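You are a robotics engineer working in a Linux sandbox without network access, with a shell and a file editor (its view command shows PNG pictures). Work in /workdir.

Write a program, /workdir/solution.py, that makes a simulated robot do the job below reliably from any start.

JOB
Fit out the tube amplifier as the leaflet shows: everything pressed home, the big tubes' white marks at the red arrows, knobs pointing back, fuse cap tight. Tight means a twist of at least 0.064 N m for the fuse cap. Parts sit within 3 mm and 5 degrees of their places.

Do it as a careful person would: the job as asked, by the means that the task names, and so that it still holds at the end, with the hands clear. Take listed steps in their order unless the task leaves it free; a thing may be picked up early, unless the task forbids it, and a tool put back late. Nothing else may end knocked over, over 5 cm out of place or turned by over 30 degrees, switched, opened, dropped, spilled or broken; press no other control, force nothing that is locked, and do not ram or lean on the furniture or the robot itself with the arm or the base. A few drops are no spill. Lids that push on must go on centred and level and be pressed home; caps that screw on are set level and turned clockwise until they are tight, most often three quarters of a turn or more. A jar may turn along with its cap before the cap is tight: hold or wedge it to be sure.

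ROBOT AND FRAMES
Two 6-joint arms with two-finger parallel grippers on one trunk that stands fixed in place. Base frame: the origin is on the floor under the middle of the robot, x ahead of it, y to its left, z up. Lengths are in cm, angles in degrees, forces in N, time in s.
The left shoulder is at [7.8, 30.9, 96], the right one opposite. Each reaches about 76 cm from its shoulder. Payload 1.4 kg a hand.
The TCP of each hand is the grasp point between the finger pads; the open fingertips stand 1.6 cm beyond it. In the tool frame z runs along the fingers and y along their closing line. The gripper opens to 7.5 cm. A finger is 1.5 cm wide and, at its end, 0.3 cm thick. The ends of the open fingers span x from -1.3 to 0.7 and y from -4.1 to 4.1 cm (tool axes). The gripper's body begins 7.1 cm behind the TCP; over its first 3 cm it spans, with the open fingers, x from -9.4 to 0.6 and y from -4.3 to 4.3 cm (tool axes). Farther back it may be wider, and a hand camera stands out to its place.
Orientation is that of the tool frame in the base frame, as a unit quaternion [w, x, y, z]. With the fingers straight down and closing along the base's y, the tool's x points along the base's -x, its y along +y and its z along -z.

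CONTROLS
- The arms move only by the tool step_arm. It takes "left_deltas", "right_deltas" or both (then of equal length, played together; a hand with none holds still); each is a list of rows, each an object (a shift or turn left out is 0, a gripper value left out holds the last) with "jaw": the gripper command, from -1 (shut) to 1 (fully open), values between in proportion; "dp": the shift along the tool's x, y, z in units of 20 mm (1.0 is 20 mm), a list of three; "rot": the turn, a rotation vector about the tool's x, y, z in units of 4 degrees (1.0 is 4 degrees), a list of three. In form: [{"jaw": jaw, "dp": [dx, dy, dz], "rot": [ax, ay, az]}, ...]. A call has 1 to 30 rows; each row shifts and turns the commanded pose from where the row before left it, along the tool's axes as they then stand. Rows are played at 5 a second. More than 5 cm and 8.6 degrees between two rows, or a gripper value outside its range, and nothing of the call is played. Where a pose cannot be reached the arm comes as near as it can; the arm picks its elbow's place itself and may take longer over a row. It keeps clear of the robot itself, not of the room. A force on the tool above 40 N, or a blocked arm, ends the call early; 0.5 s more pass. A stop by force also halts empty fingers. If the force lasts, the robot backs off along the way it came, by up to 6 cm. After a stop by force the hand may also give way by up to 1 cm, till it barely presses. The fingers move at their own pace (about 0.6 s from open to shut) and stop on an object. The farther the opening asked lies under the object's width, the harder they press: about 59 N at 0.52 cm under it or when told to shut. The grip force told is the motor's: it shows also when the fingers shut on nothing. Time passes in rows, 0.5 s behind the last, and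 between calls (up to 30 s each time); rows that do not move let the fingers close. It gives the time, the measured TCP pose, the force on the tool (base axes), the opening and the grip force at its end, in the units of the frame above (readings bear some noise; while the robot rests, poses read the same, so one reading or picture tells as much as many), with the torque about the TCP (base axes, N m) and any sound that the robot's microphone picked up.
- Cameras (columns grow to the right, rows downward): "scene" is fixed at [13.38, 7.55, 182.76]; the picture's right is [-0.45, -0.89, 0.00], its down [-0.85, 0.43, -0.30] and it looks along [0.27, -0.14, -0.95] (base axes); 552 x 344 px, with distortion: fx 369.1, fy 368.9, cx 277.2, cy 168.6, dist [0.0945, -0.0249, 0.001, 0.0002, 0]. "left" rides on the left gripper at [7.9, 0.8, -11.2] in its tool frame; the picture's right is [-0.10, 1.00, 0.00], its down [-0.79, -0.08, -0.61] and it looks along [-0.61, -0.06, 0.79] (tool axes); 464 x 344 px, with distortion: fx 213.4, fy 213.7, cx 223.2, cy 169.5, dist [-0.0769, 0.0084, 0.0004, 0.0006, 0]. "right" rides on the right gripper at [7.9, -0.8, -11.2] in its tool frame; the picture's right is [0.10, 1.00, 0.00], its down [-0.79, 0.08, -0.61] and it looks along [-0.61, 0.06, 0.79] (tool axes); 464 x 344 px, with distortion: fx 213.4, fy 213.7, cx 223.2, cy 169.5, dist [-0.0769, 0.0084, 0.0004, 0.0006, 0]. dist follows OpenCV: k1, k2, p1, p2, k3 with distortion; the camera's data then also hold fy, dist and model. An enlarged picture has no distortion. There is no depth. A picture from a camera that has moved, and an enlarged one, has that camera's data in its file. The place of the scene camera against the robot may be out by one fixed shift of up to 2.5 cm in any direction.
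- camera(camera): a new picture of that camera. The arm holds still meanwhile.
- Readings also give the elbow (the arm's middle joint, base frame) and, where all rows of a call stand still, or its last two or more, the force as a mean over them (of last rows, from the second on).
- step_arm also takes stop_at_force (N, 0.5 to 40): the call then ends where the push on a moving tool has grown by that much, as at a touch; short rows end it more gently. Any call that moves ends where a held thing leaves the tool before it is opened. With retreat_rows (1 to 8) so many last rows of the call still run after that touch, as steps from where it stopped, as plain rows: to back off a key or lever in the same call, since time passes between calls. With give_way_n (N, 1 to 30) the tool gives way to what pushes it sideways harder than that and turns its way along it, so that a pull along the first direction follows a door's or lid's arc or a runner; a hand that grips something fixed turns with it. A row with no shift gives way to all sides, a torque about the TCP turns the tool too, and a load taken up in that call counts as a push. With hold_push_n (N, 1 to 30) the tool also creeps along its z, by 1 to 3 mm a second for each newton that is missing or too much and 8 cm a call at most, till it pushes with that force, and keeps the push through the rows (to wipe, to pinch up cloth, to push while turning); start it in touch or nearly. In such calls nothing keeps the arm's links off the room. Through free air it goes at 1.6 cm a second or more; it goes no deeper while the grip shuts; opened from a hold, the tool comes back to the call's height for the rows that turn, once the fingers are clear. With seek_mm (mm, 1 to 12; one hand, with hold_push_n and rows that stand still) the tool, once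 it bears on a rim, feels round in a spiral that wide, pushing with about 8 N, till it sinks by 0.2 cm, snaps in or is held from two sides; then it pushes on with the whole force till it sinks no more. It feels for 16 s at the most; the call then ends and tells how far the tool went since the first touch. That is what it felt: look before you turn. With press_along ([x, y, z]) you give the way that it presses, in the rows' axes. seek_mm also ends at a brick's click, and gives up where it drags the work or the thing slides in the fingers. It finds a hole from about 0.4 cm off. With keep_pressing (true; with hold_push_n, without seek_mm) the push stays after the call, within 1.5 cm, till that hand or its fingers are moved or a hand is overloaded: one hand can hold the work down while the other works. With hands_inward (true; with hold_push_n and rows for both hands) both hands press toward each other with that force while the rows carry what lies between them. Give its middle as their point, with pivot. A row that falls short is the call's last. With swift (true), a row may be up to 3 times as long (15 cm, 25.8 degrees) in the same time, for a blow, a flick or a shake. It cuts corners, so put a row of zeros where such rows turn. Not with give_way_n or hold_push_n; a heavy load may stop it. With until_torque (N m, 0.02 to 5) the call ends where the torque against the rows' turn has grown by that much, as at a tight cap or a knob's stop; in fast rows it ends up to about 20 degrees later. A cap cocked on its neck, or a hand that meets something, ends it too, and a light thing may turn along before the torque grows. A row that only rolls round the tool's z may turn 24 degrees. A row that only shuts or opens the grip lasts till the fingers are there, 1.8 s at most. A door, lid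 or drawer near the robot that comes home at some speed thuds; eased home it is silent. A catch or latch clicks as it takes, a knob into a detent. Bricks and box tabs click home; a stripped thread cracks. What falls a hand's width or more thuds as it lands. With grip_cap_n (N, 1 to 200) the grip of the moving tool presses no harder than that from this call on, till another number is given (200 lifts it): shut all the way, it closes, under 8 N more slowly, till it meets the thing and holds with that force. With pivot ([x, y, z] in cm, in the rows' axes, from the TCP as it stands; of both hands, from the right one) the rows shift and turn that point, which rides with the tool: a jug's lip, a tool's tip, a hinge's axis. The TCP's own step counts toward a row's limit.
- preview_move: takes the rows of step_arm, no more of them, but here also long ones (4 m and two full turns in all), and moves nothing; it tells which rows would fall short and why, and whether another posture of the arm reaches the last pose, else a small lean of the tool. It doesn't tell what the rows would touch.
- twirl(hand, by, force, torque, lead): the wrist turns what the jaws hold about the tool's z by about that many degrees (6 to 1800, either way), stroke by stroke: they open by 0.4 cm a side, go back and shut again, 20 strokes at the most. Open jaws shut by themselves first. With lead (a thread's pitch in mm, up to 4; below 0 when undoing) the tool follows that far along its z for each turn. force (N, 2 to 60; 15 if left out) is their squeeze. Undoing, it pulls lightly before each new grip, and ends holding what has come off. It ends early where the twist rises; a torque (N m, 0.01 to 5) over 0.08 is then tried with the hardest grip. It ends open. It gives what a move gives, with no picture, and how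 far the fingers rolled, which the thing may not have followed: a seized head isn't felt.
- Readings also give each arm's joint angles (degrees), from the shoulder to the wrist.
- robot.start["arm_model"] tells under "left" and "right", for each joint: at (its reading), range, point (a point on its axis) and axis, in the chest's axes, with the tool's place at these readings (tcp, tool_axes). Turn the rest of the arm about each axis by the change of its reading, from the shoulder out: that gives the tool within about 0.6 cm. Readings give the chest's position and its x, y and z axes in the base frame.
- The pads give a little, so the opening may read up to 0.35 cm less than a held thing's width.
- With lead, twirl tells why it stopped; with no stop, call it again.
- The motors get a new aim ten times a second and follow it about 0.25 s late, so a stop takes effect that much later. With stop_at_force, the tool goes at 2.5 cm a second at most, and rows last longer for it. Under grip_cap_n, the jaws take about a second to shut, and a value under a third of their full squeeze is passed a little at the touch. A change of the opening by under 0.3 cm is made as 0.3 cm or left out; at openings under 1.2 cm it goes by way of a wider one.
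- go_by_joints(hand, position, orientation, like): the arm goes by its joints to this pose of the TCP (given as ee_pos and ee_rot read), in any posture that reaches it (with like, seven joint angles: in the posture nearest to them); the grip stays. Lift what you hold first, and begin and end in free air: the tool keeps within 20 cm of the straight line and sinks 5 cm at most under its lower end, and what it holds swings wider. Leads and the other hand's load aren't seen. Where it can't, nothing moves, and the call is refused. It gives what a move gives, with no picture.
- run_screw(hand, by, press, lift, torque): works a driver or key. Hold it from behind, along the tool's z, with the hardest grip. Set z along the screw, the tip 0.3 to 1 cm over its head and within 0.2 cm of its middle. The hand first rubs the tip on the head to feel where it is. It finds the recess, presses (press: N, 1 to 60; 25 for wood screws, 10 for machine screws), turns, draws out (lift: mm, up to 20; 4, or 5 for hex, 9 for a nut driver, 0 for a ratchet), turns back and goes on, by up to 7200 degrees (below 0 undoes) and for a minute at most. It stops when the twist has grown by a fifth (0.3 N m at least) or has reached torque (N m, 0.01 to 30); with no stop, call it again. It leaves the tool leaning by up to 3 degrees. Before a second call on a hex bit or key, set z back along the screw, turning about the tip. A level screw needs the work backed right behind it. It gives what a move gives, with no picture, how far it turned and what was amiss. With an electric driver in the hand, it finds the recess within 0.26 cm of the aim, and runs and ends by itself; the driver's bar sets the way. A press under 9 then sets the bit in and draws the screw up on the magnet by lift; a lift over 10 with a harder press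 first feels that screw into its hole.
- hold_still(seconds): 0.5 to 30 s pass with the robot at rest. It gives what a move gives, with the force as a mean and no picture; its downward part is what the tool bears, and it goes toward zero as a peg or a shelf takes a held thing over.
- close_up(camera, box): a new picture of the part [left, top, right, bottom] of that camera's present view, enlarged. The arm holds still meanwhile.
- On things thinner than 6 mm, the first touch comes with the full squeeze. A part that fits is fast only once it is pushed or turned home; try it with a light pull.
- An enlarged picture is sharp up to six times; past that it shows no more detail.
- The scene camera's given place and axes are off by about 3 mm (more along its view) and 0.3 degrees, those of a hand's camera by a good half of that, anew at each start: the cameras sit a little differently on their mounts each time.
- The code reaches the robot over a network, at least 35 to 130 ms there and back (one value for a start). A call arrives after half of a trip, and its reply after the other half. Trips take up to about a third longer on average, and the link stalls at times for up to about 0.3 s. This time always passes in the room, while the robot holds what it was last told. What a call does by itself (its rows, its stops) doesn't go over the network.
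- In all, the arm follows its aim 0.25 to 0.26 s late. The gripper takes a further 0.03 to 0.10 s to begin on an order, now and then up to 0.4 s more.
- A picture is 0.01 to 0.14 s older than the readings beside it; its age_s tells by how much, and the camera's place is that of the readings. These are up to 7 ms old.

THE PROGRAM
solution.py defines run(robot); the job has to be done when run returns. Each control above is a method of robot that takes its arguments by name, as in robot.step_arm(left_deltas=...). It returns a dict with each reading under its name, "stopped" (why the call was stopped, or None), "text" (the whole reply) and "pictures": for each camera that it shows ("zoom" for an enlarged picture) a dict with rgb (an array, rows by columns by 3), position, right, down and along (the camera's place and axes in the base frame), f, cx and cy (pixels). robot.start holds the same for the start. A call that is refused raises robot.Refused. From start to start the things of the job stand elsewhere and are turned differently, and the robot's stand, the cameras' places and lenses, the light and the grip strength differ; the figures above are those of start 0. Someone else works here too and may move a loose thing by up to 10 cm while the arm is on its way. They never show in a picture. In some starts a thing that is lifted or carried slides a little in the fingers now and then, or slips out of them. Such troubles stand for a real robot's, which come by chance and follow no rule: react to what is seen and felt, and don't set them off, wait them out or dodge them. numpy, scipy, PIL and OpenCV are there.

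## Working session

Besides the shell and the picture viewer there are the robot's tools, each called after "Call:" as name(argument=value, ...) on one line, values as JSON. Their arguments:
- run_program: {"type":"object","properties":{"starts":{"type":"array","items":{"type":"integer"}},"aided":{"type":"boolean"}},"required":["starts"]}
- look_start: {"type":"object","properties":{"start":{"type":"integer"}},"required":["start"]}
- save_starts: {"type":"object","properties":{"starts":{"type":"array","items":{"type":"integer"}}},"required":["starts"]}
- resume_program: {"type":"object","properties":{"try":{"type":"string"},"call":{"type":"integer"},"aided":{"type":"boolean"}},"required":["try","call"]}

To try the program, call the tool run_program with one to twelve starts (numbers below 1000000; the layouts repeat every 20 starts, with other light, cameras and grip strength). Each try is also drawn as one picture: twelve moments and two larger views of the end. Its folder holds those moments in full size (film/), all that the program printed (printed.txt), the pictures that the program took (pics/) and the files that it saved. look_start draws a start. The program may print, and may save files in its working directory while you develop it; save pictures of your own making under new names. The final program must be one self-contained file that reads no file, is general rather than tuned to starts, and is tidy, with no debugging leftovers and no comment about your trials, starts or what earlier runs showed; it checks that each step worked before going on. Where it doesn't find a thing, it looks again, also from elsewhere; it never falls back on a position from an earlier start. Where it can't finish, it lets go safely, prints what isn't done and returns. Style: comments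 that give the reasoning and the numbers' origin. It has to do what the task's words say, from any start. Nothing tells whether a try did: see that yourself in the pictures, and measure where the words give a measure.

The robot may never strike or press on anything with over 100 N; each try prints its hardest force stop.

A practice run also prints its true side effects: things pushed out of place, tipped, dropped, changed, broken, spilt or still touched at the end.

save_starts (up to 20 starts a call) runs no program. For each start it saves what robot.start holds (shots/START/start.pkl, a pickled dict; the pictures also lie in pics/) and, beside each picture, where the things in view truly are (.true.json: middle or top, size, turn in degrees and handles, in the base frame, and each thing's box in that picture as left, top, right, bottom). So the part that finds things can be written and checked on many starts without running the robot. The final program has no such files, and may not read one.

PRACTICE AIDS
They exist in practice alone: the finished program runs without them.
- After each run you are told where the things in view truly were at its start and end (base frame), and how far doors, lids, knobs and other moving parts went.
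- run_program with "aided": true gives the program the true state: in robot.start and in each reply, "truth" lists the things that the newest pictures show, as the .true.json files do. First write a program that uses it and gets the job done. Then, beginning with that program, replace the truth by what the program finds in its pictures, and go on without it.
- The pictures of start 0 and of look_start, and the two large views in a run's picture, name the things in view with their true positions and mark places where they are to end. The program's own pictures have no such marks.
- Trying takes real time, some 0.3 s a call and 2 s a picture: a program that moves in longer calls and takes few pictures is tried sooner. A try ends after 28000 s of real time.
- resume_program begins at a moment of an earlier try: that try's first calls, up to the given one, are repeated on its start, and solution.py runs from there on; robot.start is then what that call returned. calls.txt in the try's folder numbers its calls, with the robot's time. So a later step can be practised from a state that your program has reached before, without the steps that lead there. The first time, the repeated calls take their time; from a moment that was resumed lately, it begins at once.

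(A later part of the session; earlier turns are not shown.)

```bash
cd /workdir; cat src/g_job.py
```

```text
# ------------------------------------------------------------------ knowing where the parts are

STANDING = spreads(0.3, 0.15, 1.0, 8)       # how widely a standing part is looked for


class Part:
    """One part, with its pose in the kit's frame and that pose's covariance."""

    def __init__(self, kind, T):
        self.kind, self.pose = kind, T
        self.covariance = spreads(0.3, 0.06, 0.5, 6)
        self.marked = False         # whether the pose's x is known to point to the mark
        self.place = None           # the socket, holder or shaft that it has been put on
        self.fast = False           # whether it has snapped home there, or is screwed tight

    def post(self):
        x, y, z = self.pose[:3, 3]
        return x, y, self.kind.radius, z, z + self.kind.length

    def yaw(self):
        return yaw_of(self.pose)

    def distance(self, other):
        return np.linalg.norm((self.pose - other.pose)[:2, 3])


def hull(kind, T, low=0.0, high=None, margin=0.0):
    """Points round a part's outside, from one height to another."""
    high = kind.length if high is None else high
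    angle = np.arange(8) * np.pi / 4
    ring = (kind.radius + margin) * np.stack([np.cos(angle), np.sin(angle), 0 * angle], 1)
    return apply(T, np.vstack([ring + z * UP for z in np.linspace(low - margin, high + margin, int(high - low) + 2)]))


@dataclass
class Sighting:
    pose: np.ndarray
    covariance: np.ndarray
    marked: bool            # whether the mark was read
    fit: Fit                # how well the part's edges, the mark's apart, agree with the pictures


def measure(kind, guess, shots, view, search, marks):
    """Looks for a part round a guess, as widely as the covariance search says, and for its mark if asked to.

    Gives a Sighting, or None if it isn't there.
    """
    zero, model = np.zeros(6), part_model(kind, guess, view)
    near = fit_edges(shots, model, zero, zero, np.linalg.inv(search), (10, 5, 3))
    far = locate_edges(shots, model, zero, search, 45)
    fit = far if far.beats(near) else near
    if fit.share < 0.55 or fit.hits < 18:
        return None
    found, sight, information = moved(guess, fit.x), unit(guess[:3, 3] - view.eye), fit.information
    degrees = find_mark(kind, found, shots[-1], view) if marks and kind.mark is not None else None
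    if degrees is not None:
        found = found @ pose(turn_z(degrees))
        marked = fit_edges(shots, part_model(kind, found, view, True), zero, zero, np.linalg.inv(search), (8, 5, 3))
        found, information = moved(found, marked.x), marked.information
    # The parts are not quite round, so their size gives the distance only to 1.2 mm; the thin fuse's to 3.5 mm.
    covariance = np.linalg.inv(information) + spreads(0.025, 0.025, 0.6, 0.6)
    covariance[:3, :3] += (0.35 if kind is FUSE else 0.12) ** 2 * np.outer(sight, sight)
    return Sighting(found, covariance, degrees is not None, fit)


def slid_pose(kind, guess, tool, shot, view):
    """The pose that best fits a held part, which may have slid from the guess between the pads and swung about them.

    A part's rims look alike, so one search would settle on the wrong one: each starts from another height, down
    to where the fingertips would lose its top.
    """
    x, y, z = tool[:3, :3].T
    search = spreads(0.06, 0.06, 1, 1)
    search[:3, :3] += 0.3 ** 2 * (np.outer(x, x) + np.outer(z, z))
    swing = np.radians(7) * np.r_[np.cross(y, (guess - tool)[:3, 3]), y]
    search += np.outer(swing, swing)
    starts = [lifted(guess, -drop) for drop in np.arange(-0.6, kind.length - FITTINGS[kind].grip + 1, 0.6)]
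    fits = [(locate_edges([shot], part_model(kind, T, view), np.zeros(6), search, 45), T) for T in starts]
    fit, T = max(fits, key=lambda entry: entry[0].hits)
    return moved(T, fit.x)


def blend(T, covariance, found, noise):
    """A pose and its covariance after a measurement, and how many spreads that lay from what was expected."""
    step, precision = gap(found, T), np.linalg.inv(covariance + noise)
    gain = covariance @ precision
    return moved(T, gain @ step), covariance - gain @ covariance, np.sqrt(step @ precision @ step)


class Hold:
    """A part in a hand, with its pose in the tool frame."""

    def __init__(self, arm, part, tilt, end):
        self.arm, self.part, self.origin = arm, part, part.pose
        self.tilt, self.end = tilt, end         # the hand's tilt, and the yaw that the part is to end with
        self.slid = False
        self.returning = False                  # whether it is on its way back to where it stood
        self.inside = self.expected = self.taken = inverse(arm.tool()) @ part.pose
        # Closing shifts the part along the closing line and stands it parallel to the pads.
        self.covariance = np.diag(np.r_[0.05, 0.25, 0.05, np.radians([1.5, 1.0, 1.5])] ** 2)

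    def pose(self):
        return self.arm.tool() @ self.inside

    def foot(self):
        return self.pose()[:3, 3]

    def shift(self):
        """How far the foot has moved against the fingers since they closed."""
        return np.linalg.norm((self.inside - self.taken)[:3, 3])

    def to_stand(self):
        """The pose in the tool frame that is to be stood upright. A cap or knob that is put back rights itself,
        so the arm needn't make up for its swing."""
        squat = self.returning and self.part.kind in (CAP, KNOB)
        return pose((self.taken if squat else self.inside)[:3, :3], self.inside[:3, 3])

    def tool(self, xy, z, lean=(0, 0, 0)):
        """The tool's pose that stands the part with its foot here, upright or leaning by a rotation vector."""
        tool = pose(turn(lean) @ turn_z(self.end), (*xy, z)) @ inverse(self.to_stand())
        if self.slid and self.arm.ease(tool) < 10:
            raise Trouble(f"the {self.part.kind.name} has slid too far in the fingers for the arm to make up for it")
        return tool

    def update(self, found, noise):
        """Views from the same hand share their errors, so only the newest is blended with what the grasp told."""
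        tool = self.arm.tool()
        inward = np.kron(np.eye(2), tool[:3, :3].T)
        found, noise = inverse(tool) @ found, inward @ noise @ inward.T
        self.inside, _, surprise = blend(self.expected, self.covariance, found, noise)
        if surprise > 4.5:
            self.expected, self.covariance, _ = blend(self.expected, 400 * self.covariance, found, noise)
            self.inside, self.slid = self.expected, True


# ------------------------------------------------------------------ the job

@dataclass
class Fitting:
    """How one kind is held and put in; heights were found by touch, in the kit's frame."""
    grip: float             # the TCP's height over the foot
    back: float             # how far the TCP stays short of the axis, where only the fingertips reach the part
    width: float            # what the gripper reads on it
    rim: float              # the foot's height where it meets its place
    home: float             # and where it is home
    yaw: float = None       # where its mark has to point
    short: float = 0.0      # how far over home it is let go, where the fingertips can't follow it all the way


FITTINGS = {OUTPUT: Fitting(4.56, 0.0, 3.0, 1.45, 0.1, 180.0), RECTIFIER: Fitting(4.56, 0.0, 3.0, 1.45, 0.1, 180.0),
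            DRIVER: Fitting(3.56, 0.0, 1.94, 0.9, 0.2), SHIELD: Fitting(4.26, 0.0, 2.44, 5.3, 0.0),
            FUSE: Fitting(3.61, 0.4, 0.48, 2.22, 0.0, short=0.45), CAP: Fitting(2.35, 0.3, 1.96, 2.2, 1.45),
            KNOB: Fitting(2.45, 0.4, 2.0, 1.3, 0.27, 0.0)}
# The leaflet's steps. Within each, the places farthest from the working hand come first.
STEPS = ([(OUTPUT, xy) for xy in OUTPUT_SOCKETS] + [(RECTIFIER, RECTIFIER_SOCKET)]
         + [(DRIVER, xy) for xy in DRIVER_SOCKETS] + [(SHIELD, xy) for xy in DRIVER_SOCKETS]
         + [(FUSE, FUSE_HOLDER), (CAP, FUSE_HOLDER)] + [(KNOB, xy) for xy in SHAFTS])
# Where the left hand looks over its end of the mat from: place, yaw, tilt. The right hand mirrors these.
LOOKOUTS = [((-13, 20, 15), 0, 10), ((-13, 27, 11), 0, 5), ((-10, 16, 11), 50, 5), ((-9, 33, 11), -55, 5)]
HEADROOM = 2.6      # under a carried part until it has been looked at: 0.6 for the arm's error, the rest for a slide


def grasp(part, yaw, tilt):
    fitting = FITTINGS[part.kind]
    return pose(hand_rotation(yaw, tilt), part.pose[:3, 3] + fitting.grip * UP - fitting.back * turn_z(yaw)[:, 0])


def hover_height(kind):
    """How far over the grasp the fingertips are clear of the part's top."""
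    return max(4.0, kind.length - FITTINGS[kind].grip + 2.4)


class Job:
    def __init__(self, robot):
        self.robot, self.parts, self.hold, self.faults = robot, [], None, []
        self.arms, self.working = [Arm(robot, side) for side in ("left", "right")], None

    def find_kit(self):
        """By the scene camera; by each hand's own where an arm hides the kit from it, or it stands too far off."""
        shot = Shot(self.robot.start["pictures"]["scene"])
        camera = find_kit(shot, 0.3)
        for arm in self.arms:
            if camera is None:
                arm.find_kit()
                self.park(arm)
            else:       # the scene camera's place is up to 2.5 cm out
                arm.calibration.place(shot.told @ inverse(camera), 1.2, 0.6, 0.3)

    def posts(self, but=None):
        held = self.hold and self.hold.part
        return [part.post() for part in self.parts if part is not but and part is not held]

    def loose(self, kind):
        return [part for part in self.parts if part.kind is kind and part.place is None]

    def missing(self):
        kinds = [kind for kind, _ in STEPS]
        return [kind for kind in FITTINGS if sum(part.kind is kind for part in self.parts) < kinds.count(kind)]

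    # -- getting about

    def go(self, arm, tool, opening=None):
        if self.working not in (None, arm):
            self.park(self.working)
        self.working = arm
        way = route(arm, tool, self.posts(), hull(self.hold.part.kind, self.hold.inside) if self.hold else ())
        if way is None:
            raise Trouble("there is no free way")
        arm.travel(way, opening=opening)

    def park(self, arm):
        """Takes a hand back in front of its shoulder, well over the table."""
        self.go(arm, inverse(arm.calibration.kit) @ arm.mirrored((27, 42, 99), 0, 20))
        self.working = None

    # -- looking

    def look(self, arm):
        """Checks the arm's calibration against the kit; gives the pictures, or None if the kit wasn't made out."""
        shots, posts = arm.pictures(), self.posts()
        if self.hold:
            x, y, z = self.hold.foot()
            posts.append((x, y, self.hold.part.kind.radius, z, z + self.hold.part.kind.length))
        landmarks = []
        if self.hold and self.hold.part.kind is SHIELD:     # the hand is too high to see much of the kit but its tubes
            for part in self.parts:
                if part.fast:
                    T = pose(None, (*part.place, FITTINGS[part.kind].home))
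                    view = View(arm.camera(), [post for post in posts if post != part.post()], arm.covered)
                    edges = part_edges(part.kind, apply(inverse(T), view.eye), 0.3).placed(T)
                    landmarks.append(edges[view.sees(edges.points)])
        return shots if arm.locate(shots, posts, landmarks) else None

    def close_ups(self, arm, kind, T):
        """The whole part, and for a long one its lower end too, where the mark and the sharpest edges are."""
        heights = (kind.length, 3.6) if kind.length > 7 else (kind.length,)
        return [arm.close_up(hull(kind, T, 0, height, 0.35)) for height in heights]

    def inspect(self, arm, part):
        """Measures a standing part anew; False if it isn't where it was."""
        view = View(arm.camera(), self.posts(part), arm.covered)
        # Glare bends a knob's bar by up to 5 degrees in views flatter than 37 degrees.
        marks = part.kind is not KNOB or unit(part.pose[:3, 3] - view.eye)[2] < -0.6
        seen = measure(part.kind, part.pose, self.close_ups(arm, part.kind, part.pose), view, STANDING, marks)
        if seen is None:
            return False
        if seen.marked and not part.marked:
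            part.pose, part.marked = part.pose @ pose(turn_z(yaw_of(seen.pose) - part.yaw())), True
        prior = part.covariance + spreads(0.03, 0.02, 0.1, 0.1)
        T, covariance, surprise = blend(part.pose, prior, seen.pose, seen.covariance)
        if surprise > 4.5:      # it has been nudged or turned
            prior = spreads(1.0, 0.08, 0.7, 40 if seen.marked else 1)
            T, covariance, _ = blend(part.pose, prior, seen.pose, seen.covariance)
        part.pose, part.covariance = T, covariance
        return True

    def bar(self, arm, knob):
        """Where a knob's bar points as seen from between the fingers, or NaN; good only to compare like views."""
        view = View(arm.camera(), self.posts(knob), arm.covered)
        seen = measure(KNOB, knob.pose, self.close_ups(arm, KNOB, knob.pose), view, STANDING, True)
        return yaw_of(seen.pose) if seen and seen.marked else np.nan

    def recheck(self, arm, shots, parts):
        """Measures those of the parts that are in good view, and forgets any that is gone."""
        for part in parts:
            view = View(arm.camera(), self.posts(part), arm.covered)
            in_picture = shots[0].holds(shots[0].pixels(apply(view.inward, hull(part.kind, part.pose)))).all()
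            near = np.linalg.norm(part.pose[:3, 3] - view.eye) < 38
            if in_picture and near and in_sight(part.kind, part.pose, view) > 0.65 and not self.inspect(arm, part):
                self.parts.remove(part)

    def search(self, arm, shots):
        """Finds parts that aren't known yet, in the view from where the arm stands."""
        view = View(arm.camera(), self.posts(), arm.covered)
        mat, ranked = mat_colour(shots[0], view), []
        precision = np.linalg.inv(spreads(0.15, 0.1, 0.7, 4))
        for shot in shots[1:] + [arm.picture(box) for box in CORNERS]:
            for score, kind, T in candidates(shot, view, self.missing()):
                # Tubes and fuse can hardly stand anywhere but in their stands.
                score += 0.0 if kind.stand is None else 0.25 if within(T[:2, 3], STANDS[kind.stand], -0.5) else -0.25
                score -= 0.1 * off_colour(kind, T, shot, view, mat)
                if score > 0.35 and in_sight(kind, T, view) > 0.55:
                    fit = fit_edges([shot], part_model(kind, T, view), np.zeros(6), np.zeros(6), precision, (5, 3))
                    if fit.hits >= 18:
                        ranked.append((score + fit.share, Part(kind, pose(None, T[:3, 3] + fit.x[:3] * [1, 1, 0]))))
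        # True parts reach 1.4 to 1.9; look-alikes stay under 1.3 unless they lie on a true part.
        for merit, part in sorted(ranked, key=lambda entry: -entry[0]):
< truncated lines 290-458 >
...:2] - place
            if hold.foot()[2] > rim - 0.35:     # a light push lets the chamfer lead it in
                arm.aim(arm.commanded_angles() + arm.strain(-4 * UP, hold.inside[:3, 3]), 2)
            sunk = hold.foot()[2] < rim - 0.35
            if sunk and np.linalg.norm(hold.foot()[:2] - place) < 0.5:
                return
            arm.relax()
            if sunk or np.linalg.norm(landed - aim) > 0.6:
                raise Trouble(f"the {hold.part.kind.name} has come down beside its place")
            belief *= 1 - 0.85 * np.exp(-(np.linalg.norm(grid - landed, axis=2) / 0.12) ** 4)
            bias += 0.4 * (landed - aim - bias)
        raise Trouble(f"the {hold.part.kind.name} won't go in")

    def hook_on(self, place, rim):
        """Sets the cap on its neck, which has no chamfer and less play than the arm's error.

        The cap goes over the fuse leaning, its far side low. It is eased away until the fuse stops it, and drawn
        back under a light shake: the low side of its bore then catches behind the neck and centres on it.
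        """
        hold, arm, place = self.hold, self.hold.arm, np.array(place)
        over = FUSE.length + 0.5
        self.go(arm, hold.tool(place, over + 1.2))
        self.watch()
        away = turn_z(arm.facing())[:, 0]
        across = np.cross(UP, away)
        # It catches from about 2 mm off; along the line of sight the pictures may misplace it by 3 mm.
        for ahead, aside in ((0, 0), (0, 0), (0.2, 0), (-0.2, 0), (0, 0.12), (0, -0.12), (0.35, 0)):
            aim = place + (ahead * away + aside * across)[:2]
            arm.glide(hold.tool(aim, over), 0.5)
            arm.settle(hold.tool(aim, over), rows=8)
            self.watch()
            if hold.slid:       # only the fingertips hold it, so it may swing in them
                raise Trouble("the fuse cap has shifted in the fingers")
            arm.send(arm.line(hold.tool(aim + 0.2 * away[:2], rim - 0.1, np.radians(12) * across), 0.3))
            if hold.foot()[2] < rim + 0.5:      # else it stands on the fuse
                pushes = np.interp(range(13), [0, 3, 9], [1.5, 1.5, -3.5])
                aims = [arm.q + arm.strain(push * away - 4 * UP, hold.inside[:3, 3]) for push in pushes]
                arm.send(arm.shake(aims, [0.8] * 12 + [0]))
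                arm.relax()
                # Only a level push tells whether it has caught: the neck then goes in by 4.5 mm.
                arm.send(arm.line(hold.tool(hold.foot()[:2], rim - 0.45), 0.3, 2))
                arm.send(arm.shake([arm.q + arm.strain(-4 * UP, hold.inside[:3, 3])] * 7, [0.6] * 6 + [0]))
                on = hold.foot()[2] < rim - 0.22
                arm.relax()
                if on:      # a cocked cap sinks nearly as far, but leans by 12 degrees or more
                    self.watch()
                    if hold.pose()[2, 2] > np.cos(np.radians(9)):
                        return
            arm.send(arm.line(lifted(arm.tool(), 1.0), 0.3))
            if hold.foot()[2] < rim + 0.1 and arm.force[2] < -4:        # the thread holds it already
                arm.relax()
                return
        hold.returning = True       # a fresh grasp has other errors
        raise Trouble("the fuse cap won't go on")

    def screw(self):
        """Turns the cap clockwise, stroke by stroke, until it is tight; it takes three turns of 1 mm each.

        The fingers are the torque limiter: they slip at 0.0053 N m for each newton of grip, so 40 N give 0.2 N m,
        three times what is asked. A cap that still runs reads 0.06 N m at most, all of it the joints' friction;
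        a reading over 0.125 at the end of a stroke therefore shows the 0.064 N m. Two in a row are waited for.
        """
        hold, arm, part = self.hold, self.hold.arm, self.hold.part
        width, turned, tight = FITTINGS[CAP].width, 0, 0
        part.pose, part.covariance = pose(None, (*part.place, FITTINGS[CAP].home + 0.3)), spreads(0.3, 0.3, 2, 4)
        first, last, tilt = self.sweep(arm, part, [hold.tilt], 120)
        arm.grip(width + 1.4)
        self.hold = None

        def swing(to):
            start = arm.facing()
            arm.move(arm.follow(lambda t: grasp(part, start + (to - start) * t, tilt), int(abs(to - start) / 5.3) + 3))

        while tight < 2 and turned < 1800:
            swing(first)
            self.look(arm)
            arm.settle(grasp(part, first, tilt), rows=6)
            arm.grip(0, 40 if turned < 1400 else None)
            if abs(arm.opening - width) > 0.3:
                break
            part.pose = pose(None, (*part.place, max(FITTINGS[CAP].home, part.pose[2, 3] - 0.1 * (first - last) / 360)))
            swing(last)
            turned, tight = turned + first - last, tight + 1 if arm.moment[2] > 0.125 else 0
            arm.grip(width + 1.4)
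        part.fast = tight == 2
        arm.grip(width + 1.4)
        arm.rise(hover_height(CAP))

    def lower(self):
        """Lets the part down into its place as far as it goes without force. One that binds is shaken free, since
        under a hard push it would come loose all at once and strike home."""
        hold, arm, fitting = self.hold, self.hold.arm, FITTINGS[self.hold.part.kind]
        for _ in range(4):
            arm.send(arm.line(hold.tool(hold.foot()[:2], fitting.home + fitting.short), 0.5))
            if hold.foot()[2] < fitting.home + fitting.short + 1.2:
                return
            arm.relax()
            arm.send(arm.shake([arm.q + arm.strain(-3 * UP, hold.inside[:3, 3])] * 9, [1.0] * 8 + [0]))
            arm.relax()

    def press(self):
        """Presses until the part snaps home. The fits take up to 25 N; beyond 30 N the part slides in the fingers."""
        hold, arm = self.hold, self.hold.arm
        rest = arm.commanded_angles()
        for force in (10, 18):
            if "snap" in arm.sounds or arm.aim(rest + arm.strain(-force * UP, hold.inside[:3, 3])):
                break
            # These pushes bend the arm by 0.6 cm at most; if it gives farther, the part isn't in its place.
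            miss = hold.foot() - (*hold.part.place, FITTINGS[hold.part.kind].home)
            if "snap" not in arm.sounds and max(np.linalg.norm(miss[:2]), -miss[2]) > 1.3:
                hold.part.place = None
                raise Trouble(f"the {hold.part.kind.name} has missed its place")
        if "snap" not in arm.sounds:
            arm.bear_down((20, 26, 30, 30))
        for each in self.arms:
            each.calibration.nudged()

    def release(self):
        """Takes the load off, opens the fingers a little and lifts them off the part."""
        hold, arm, part = self.hold, self.hold.arm, self.hold.part
        arm.relax()
        part.fast = part.fast or "snap" in arm.sounds
        part.pose, part.covariance, self.hold = hold.pose(), spreads(0.3, 0.3, 2, 4), None
        if part.place:
            z = FITTINGS[part.kind].home if part.fast or part.kind is FUSE else part.pose[2, 3]
            part.pose = pose(turn_z(part.yaw()), (*part.place, z))
        else:
            part.pose = pose(turn_z(part.yaw()), (*part.pose[:2, 3], hold.origin[2, 3]))
        arm.grip(FITTINGS[part.kind].width + 0.8)
        arm.rise(hover_height(part.kind))

    def set_down(self, yaw):
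        """Stands the held part where it was taken from, turned as near to this yaw as the hand has room for."""
        hold, arm, stand = self.hold, self.hold.arm, STANDS.get(self.hold.part.kind.stand)
        *xy, z = hold.origin[:3, 3]
        hold.returning = True
        ends = [end for end in yaw + np.array([0, -20, 20, -40, 40, -60, 60])
                if self.stance(arm, pose(turn_z(end), (*xy, z)) @ inverse(hold.to_stand()), HEADROOM,
                               arm.opening + 0.8, self.posts()) > -np.inf]
        hold.end = ends[0] if ends else yaw
        if stand and within(np.array(xy), stand, 0):    # a big tube's spigot goes 4.3 mm in before its pins have to
            self.enter(xy, stand[5] - 0.43 * (hold.part.kind in BIG_TUBES))
        else:
            self.go(arm, hold.tool(xy, z + HEADROOM))
            with suppress(Trouble):     # on the open mat it needn't be placed to the millimetre
                self.watch()
        arm.send(arm.line(hold.tool(xy, z - 0.1), 0.3))
        if hold.foot()[2] > z + 0.5:
            raise Trouble(f"the {hold.part.kind.name} won't stand where it stood")
        self.release()

    def turn_round(self, part):
        """Turns a part where it stands, when its mark can't be seen or the hand couldn't bring it to point right."""
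        arm = self.nearest_arms(part)[0]
        first, last, tilt = self.sweep(arm, part, (25, 35, 45), 90)
        if part.marked and wrap(FITTINGS[part.kind].yaw - part.yaw()) > 0:
            first, last = last, first
        self.take(arm, part, first, tilt, part.yaw())
        self.set_down(part.yaw() + last - first)
        self.look(arm)
        self.inspect(arm, part)

    def examine(self, arm, part):
        """Measures a part on its place; also from above and from the sides, until it and a knob's bar are made out."""
        others = [lifted(grasp(part, yaw, tilt), up)
                  for yaw, tilt, up in ((arm.facing(), 40, 7), (-35, 30, 6), (35, 30, 6))]
        seen, part.marked = False, part.kind is not KNOB and part.marked
        for tool in [None] + others:
            if tool is not None:
                if self.stance(arm, tool, 0, arm.opening, self.posts()) < 1:
                    continue
                self.go(arm, tool)
            self.look(arm)
            seen |= self.inspect(arm, part)
            if seen and (part.marked or part.kind is not KNOB):
                return
        if not seen and not part.fast:
            self.parts.remove(part)
            raise Trouble(f"the {part.kind.name} isn't in its place")

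    def aim_knob(self):
        """For a knob that has slid in the fingers. It locks as it snaps home, so it is let go on its shaft first,
        looked at from above and taken again, until it points right."""
        arm, part, yaw, tilt = self.hold.arm, self.hold.part, self.hold.arm.facing(), self.hold.tilt
        for _ in range(3):
            arm.glide(self.hold.tool(part.place, min(self.hold.foot()[2], FITTINGS[KNOB].home + 0.45)))
            self.release()
            self.examine(arm, part)
            right = abs(part.yaw() - FITTINGS[KNOB].yaw) < 2.5
            self.take(arm, part, yaw, tilt, FITTINGS[KNOB].yaw)
            if right or part.fast:
                return

    def check(self, arm, part):
        """Whether a part that has been let go sits as it should; 3 mm and 5 degrees are allowed."""
        fitting = FITTINGS[part.kind]
        self.examine(arm, part)
        if not (part.fast or part.kind is FUSE) or part.pose[2, 3] > fitting.home + 0.27:
            part.fast = False
            if part.pose[2, 3] > fitting.rim - 0.2:     # it only stands on the rim, and has to be set in anew
                part.place = None
            raise Trouble(f"the {part.kind.name} isn't home")
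        off = 0.0 if fitting.yaw is None else abs(wrap(part.yaw() - fitting.yaw))
        if off > 4.7:
            self.faults.append(f"the {part.kind.name} at {part.place} points {off:.0f} degrees off")

    def fit(self, kind, place):
        """One step of the leaflet, from wherever an earlier attempt at it has left off."""
        if self.hold and (self.hold.slid or self.hold.returning):       # better stood back and taken afresh
            self.set_down(self.hold.part.yaw())
        if self.hold is None:
            if self.missing():
                self.survey()
            parts = [part for part in self.parts if part.kind is kind and part.place == place] or self.loose(kind)
            choice = self.choose(parts, place)
            if choice is None:
                if parts and kind.mark is not None and parts[0].place is None:
                    self.turn_round(parts[0])
                raise Trouble(f"no {kind.name} could be taken to its place")
            self.take(*choice)
        arm, part = self.hold.arm, self.hold.part
        if part.place is None:
            arm.rise(3.5, 0.6)
            if kind in BIG_TUBES:       # these are long enough to slide down by more than the room left under them
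                self.watch()
            (self.hook_on if kind is CAP else self.enter)(place, FITTINGS[kind].rim)
            part.place = place
        if kind is CAP:
            self.screw()
        else:
            if kind is KNOB and self.hold.slid:
                self.aim_knob()
            if kind in BIG_TUBES:       # the shaking may have rolled it a little, and once home it is locked
                arm.relax()
                self.watch()
            self.lower()
            if kind is not FUSE and not part.fast:      # the fuse just stands in its holder
                if self.hold.shift() > 2.5 and "snap" not in arm.sounds:
                    raise Trouble(f"the {kind.name} is held too high up to be pressed")
                self.press()
            self.release()
        self.check(arm, part)

    def recover(self):
        """Takes the load off the working hand and lifts it clear.

        A part that has slipped out must be found again. One that is in its place is let go there, to be taken afresh.
        """
        arm, hold = self.working, self.hold
        if arm is None:
            return
        arm.relax()
        if hold and not arm.holding:
            self.parts.remove(hold.part)
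            self.hold = None
        elif hold and hold.part.place:
            return self.release()
        elif not hold and arm.opening < FULL_OPENING / 2:
            arm.grip(arm.opening + 0.8)
        arm.rise(2)

    def attempt(self, action, *arguments, times=6):
        """Gives None once the action has worked, else what was last in its way."""
        for _ in range(times):
            try:
                return action(*arguments)
            except (Trouble, self.robot.Refused) as error:
                trouble = error
            with suppress(Trouble, self.robot.Refused):
                self.recover()
        return trouble

    def finish(self):
        if self.hold:
            self.set_down(self.hold.part.yaw())
        if self.working:
            self.park(self.working)


def run(robot):
    job = Job(robot)
    try:
        job.find_kit()
    except (Trouble, robot.Refused) as trouble:
        print(f"Nothing is done: {trouble}.")
        return
    for index, (kind, place) in enumerate(STEPS):
        trouble = job.attempt(job.fit, kind, place)
        if trouble:
            print(f"Stopped: {trouble}. Not fitted: {', '.join(kind.name for kind, _ in STEPS[index:])}.")
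            break
    else:
        print("; ".join(["All parts are home and the fuse cap is tight"] + job.faults) + ".")
    trouble = job.attempt(job.finish, times=3)
    if trouble:
        print(f"The hands are not clear: {trouble}.")
```

```bash
cd /workdir; sed -n 286,462p src/g_job.py
```

```text
                    if fit.hits >= 18:
                        ranked.append((score + fit.share, Part(kind, pose(None, T[:3, 3] + fit.x[:3] * [1, 1, 0]))))
        # True parts reach 1.4 to 1.9; look-alikes stay under 1.3 unless they lie on a true part.
        for merit, part in sorted(ranked, key=lambda entry: -entry[0]):
            apart = all(part.distance(other) > part.kind.radius + other.kind.radius for other in self.parts)
            if merit > 1.38 and part.kind in self.missing() and apart:
                view = View(view.camera, self.posts(), arm.covered)
                if in_sight(part.kind, part.pose, view) > 0.5 and self.inspect(arm, part):
                    self.parts.append(part)

    def survey_from(self, arm, lookout):
        self.go(arm, arm.mirrored(*lookout), FULL_OPENING)
        shots = self.look(arm)
        if shots is None:
            return
        self.recheck(arm, shots, [part for part in self.parts if part.place is None])
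        if self.missing():
            self.search(arm, shots)

    def survey(self):
        """Looks over both ends of the mat, from more sides while a part is missing."""
        arms = self.arms[::-1] if self.working in (None, self.arms[1]) else self.arms
        for lookouts in (LOOKOUTS[:2], LOOKOUTS[2:]):
            for arm in arms:
                for lookout in lookouts:
                    self.survey_from(arm, lookout)
                if not self.missing():
                    return
            arms = arms[::-1]

    def watch(self):
        """Checks the arm's calibration and how the part lies in the fingers."""
        hold, arm, kind = self.hold, self.hold.arm, self.hold.part.kind
        shots = self.look(arm) or [arm.picture(MIDDLE)]
        view, guesses = View(arm.camera(), self.posts()), [hold.pose()]
        other = slid_pose(kind, arm.tool() @ hold.taken, arm.tool(), shots[-1], view)
        if np.linalg.norm(np.cross((other - hold.pose())[:3, 3], unit(hold.foot() - view.eye))) > 0.25:
            guesses.append(other)
        best, search = None, spreads(0.3, 0.3, 3, 6)
        for guess in guesses:
            seen = measure(kind, guess, self.close_ups(arm, kind, guess), view, search, kind is not KNOB)
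            if seen and (best is None or seen.fit.beats(best.fit)):
                best = seen
        if best:
            hold.update(best.pose, best.covariance)
        elif kind is not FUSE:      # little shows of the fuse, and the grasp alone places it well enough
            hold.returning |= kind is CAP       # it has swung in the fingertips by more than is searched
            raise Trouble(f"the {kind.name} can't be made out in the fingers")

    # -- planning

    def stance(self, arm, tool, up, opening, posts):
        """How good a pose is for the hand to come down to from up cm above: room round it and ease of the joints."""
        facing, place = (arm.calibration.kit @ tool)[:2, 2:].T
        if unit(facing) @ unit(place - arm.chain.points[0, :2]) < -0.3:     # the fingers would point at the shoulder
            return -np.inf
        room = clearance(apply(tool, hand_points(opening)), posts)
        if room < 0.35:
            return -np.inf
        degrees = arm.ease(tool)
        degrees = min(degrees, arm.ease(lifted(tool, up))) if degrees > 14 else degrees
        return min(room, 1.3) + min(degrees, 50) / 100 if degrees > 14 else -np.inf

    def plans(self, arm, part, place):
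        """(merit, yaw, tilt, the part's yaw at its place) for the ways to take a part there with this arm."""
        kind, fitting = part.kind, FITTINGS[part.kind]
        posts, up = self.posts(part), hover_height(kind)
        around = [post for post in posts if np.hypot(post[0] - place[0], post[1] - place[1]) > 0.5]
        ends = part.yaw() + np.array([0, -20, 20, -45, 45, -90, 90]) if fitting.yaw is None else [fitting.yaw]
        descent = fitting.rim + HEADROOM - fitting.home
        for tilt in (25, 30, 35, 40, 45, 50):
            for yaw in range(-180, 180, 10):
                tool = grasp(part, yaw, tilt)
                taking = self.stance(arm, tool, up, fitting.width + 1.3, posts)
                if taking == -np.inf:
                    continue
                sight = in_sight(kind, part.pose, View(lifted(tool, up) @ arm.calibration.camera_mount(), posts))
                for end in ends:
                    seated = pose(turn_z(end - part.yaw()), (*place, fitting.home + fitting.short))
                    there = seated @ pose(None, -part.pose[:3, 3]) @ tool
                    putting = self.stance(arm, there, descent, fitting.width + 0.7, around)
                    if putting > -np.inf:
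                        cost = abs(tilt - 35) / 100 + abs(wrap(end - part.yaw())) / 60 * (fitting.yaw is None)
                        merit = min(taking, putting) + 0.2 * max(taking, putting) + min(sight, 0.75) - cost
                        yield merit, yaw, tilt, end
                        if end == part.yaw():
                            break

    def nearest_arms(self, part):
        def from_shoulder(arm):
            return np.linalg.norm((arm.calibration.kit @ part.pose)[:3, 3] - arm.chain.points[0])
        return sorted(self.arms, key=from_shoulder)

    def choose(self, parts, place):
        """The arm, part and way of holding that suit a place best, or None."""
        for rank in (0, 1):
            options = []
            for part in parts:
                if part.marked or part.kind.mark is None:
                    arm = self.nearest_arms(part)[rank]
                    options += [(merit, arm, part, *way) for merit, *way in self.plans(arm, part, place)]
            if options:
                return max(options, key=lambda option: option[0])[1:]
        return None

    def sweep(self, arm, part, tilts, most):
        """(first yaw, last yaw, tilt) of the widest clockwise turn, up to most degrees, that a part can be given."""
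        posts = [post for post in self.posts(part) if np.hypot(*(post[:2] - part.pose[:2, 3])) > 0.5]
        spans, opening = [], FITTINGS[part.kind].width + 1.4
        for tilt in tilts:
            merits = []
            for yaw in range(-180, 180, 10):
                merit = self.stance(arm, grasp(part, yaw, tilt), hover_height(part.kind), opening, posts)
                merits = (merits + [merit])[-most // 10 - 1:] if merit > 0.7 else []
                if len(merits) > 1:
                    spans.append((len(merits) + min(merits) / 2, yaw, yaw - 10 * (len(merits) - 1), tilt))
        if not spans:
            raise Trouble(f"there is no room to turn the {part.kind.name}")
        return max(spans)[1:]

    # -- handling

    def take(self, arm, part, yaw, tilt, end):
        """Closes the fingers on a standing part, after a last look at it and its neighbours."""
        fitting, known = FITTINGS[part.kind], len(self.parts)
        self.go(arm, lifted(grasp(part, yaw, tilt), hover_height(part.kind)), fitting.width + 1.3)
        shots = self.look(arm)
        if not self.inspect(arm, part) and part.place is None:
            self.parts.remove(part)
        elif shots:
            self.recheck(arm, shots, [other for other in self.parts
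                                      if other is not part and other.place is None and part.distance(other) < 9])
        room = clearance(apply(grasp(part, yaw, tilt), hand_points(arm.opening)), self.posts(part))
        if len(self.parts) < known or room < 0.1:
            raise Trouble("a part isn't where it was")
        arm.glide(grasp(part, yaw, tilt))
        arm.settle(grasp(part, yaw, tilt), rows=8)
        self.look(arm)
        self.inspect(arm, part)
        for _ in range(3):
            if np.linalg.norm(gap(grasp(part, yaw, tilt), arm.tool())[:3]) < 0.15:
                break
            arm.settle(grasp(part, yaw, tilt), rows=10)
        # A knob rolls if one finger meets it first. Over the light chassis reflections hide its bar, so this is the
        # last chance to see that; a tube's mark stays in sight. Two readings of the bar agree to about 0.7 degrees.
        bar = self.bar(arm, part) if part.kind is KNOB and part.place is None else np.nan
        arm.grip(0)
        rolled = np.isfinite(bar) and abs(wrap(self.bar(arm, part) - bar)) > 1.65
        if rolled or abs(arm.opening - fitting.width) > 0.3:
            part.covariance = spreads(0.3, 0.06, 0.5, 6)
            arm.grip(fitting.width + 1.3)
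            arm.rise(hover_height(part.kind))
            raise Trouble(f"the fingers didn't close squarely on the {part.kind.name}")
        arm.holding, arm.sounds = arm.opening, ""
        self.hold = Hold(arm, part, tilt, end)

    def enter(self, place, rim):
        """Sets the held part into a hole: lands it, and if it stays on the rim, tries where the hole is likeliest."""
        hold, arm, place = self.hold, self.hold.arm, np.array(place)
        self.go(arm, hold.tool(place, rim + HEADROOM))
        self.watch()
        # Pictures place the part to 0.6 mm across the line of sight and 1 mm along it; the chamfers take 1.2 mm.
        grid = np.stack(np.meshgrid(*[np.linspace(-0.6, 0.6, 41)] * 2, indexing="ij"), -1)
        sight = unit(place - arm.camera()[:2, 3])
        distance = np.hypot(grid @ sight / 0.1, grid @ [-sight[1], sight[0]] / 0.06)
        belief, bias = (1 + distance ** 2 / 4) ** -2.5, np.zeros(2)
        for _ in range(12):
            aim = grid.reshape(-1, 2)[cv2.GaussianBlur(belief, (0, 0), 2.5).argmax()] - bias
            arm.glide(hold.tool(place + aim, rim + 0.6), 0.5)
            arm.settle(hold.tool(place + aim, rim + 0.6))
            self.watch()
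            arm.land(hold.tool(place + aim, rim), hold.inside[:3, 3])
            landed = hold.foot()[:2] - place
            if hold.foot()[2] > rim - 0.35:     # a light push lets the chamfer lead it in
                arm.aim(arm.commanded_angles() + arm.strain(-4 * UP, hold.inside[:3, 3]), 2)
            sunk = hold.foot()[2] < rim - 0.35
            if sunk and np.linalg.norm(hold.foot()[:2] - place) < 0.5:
```

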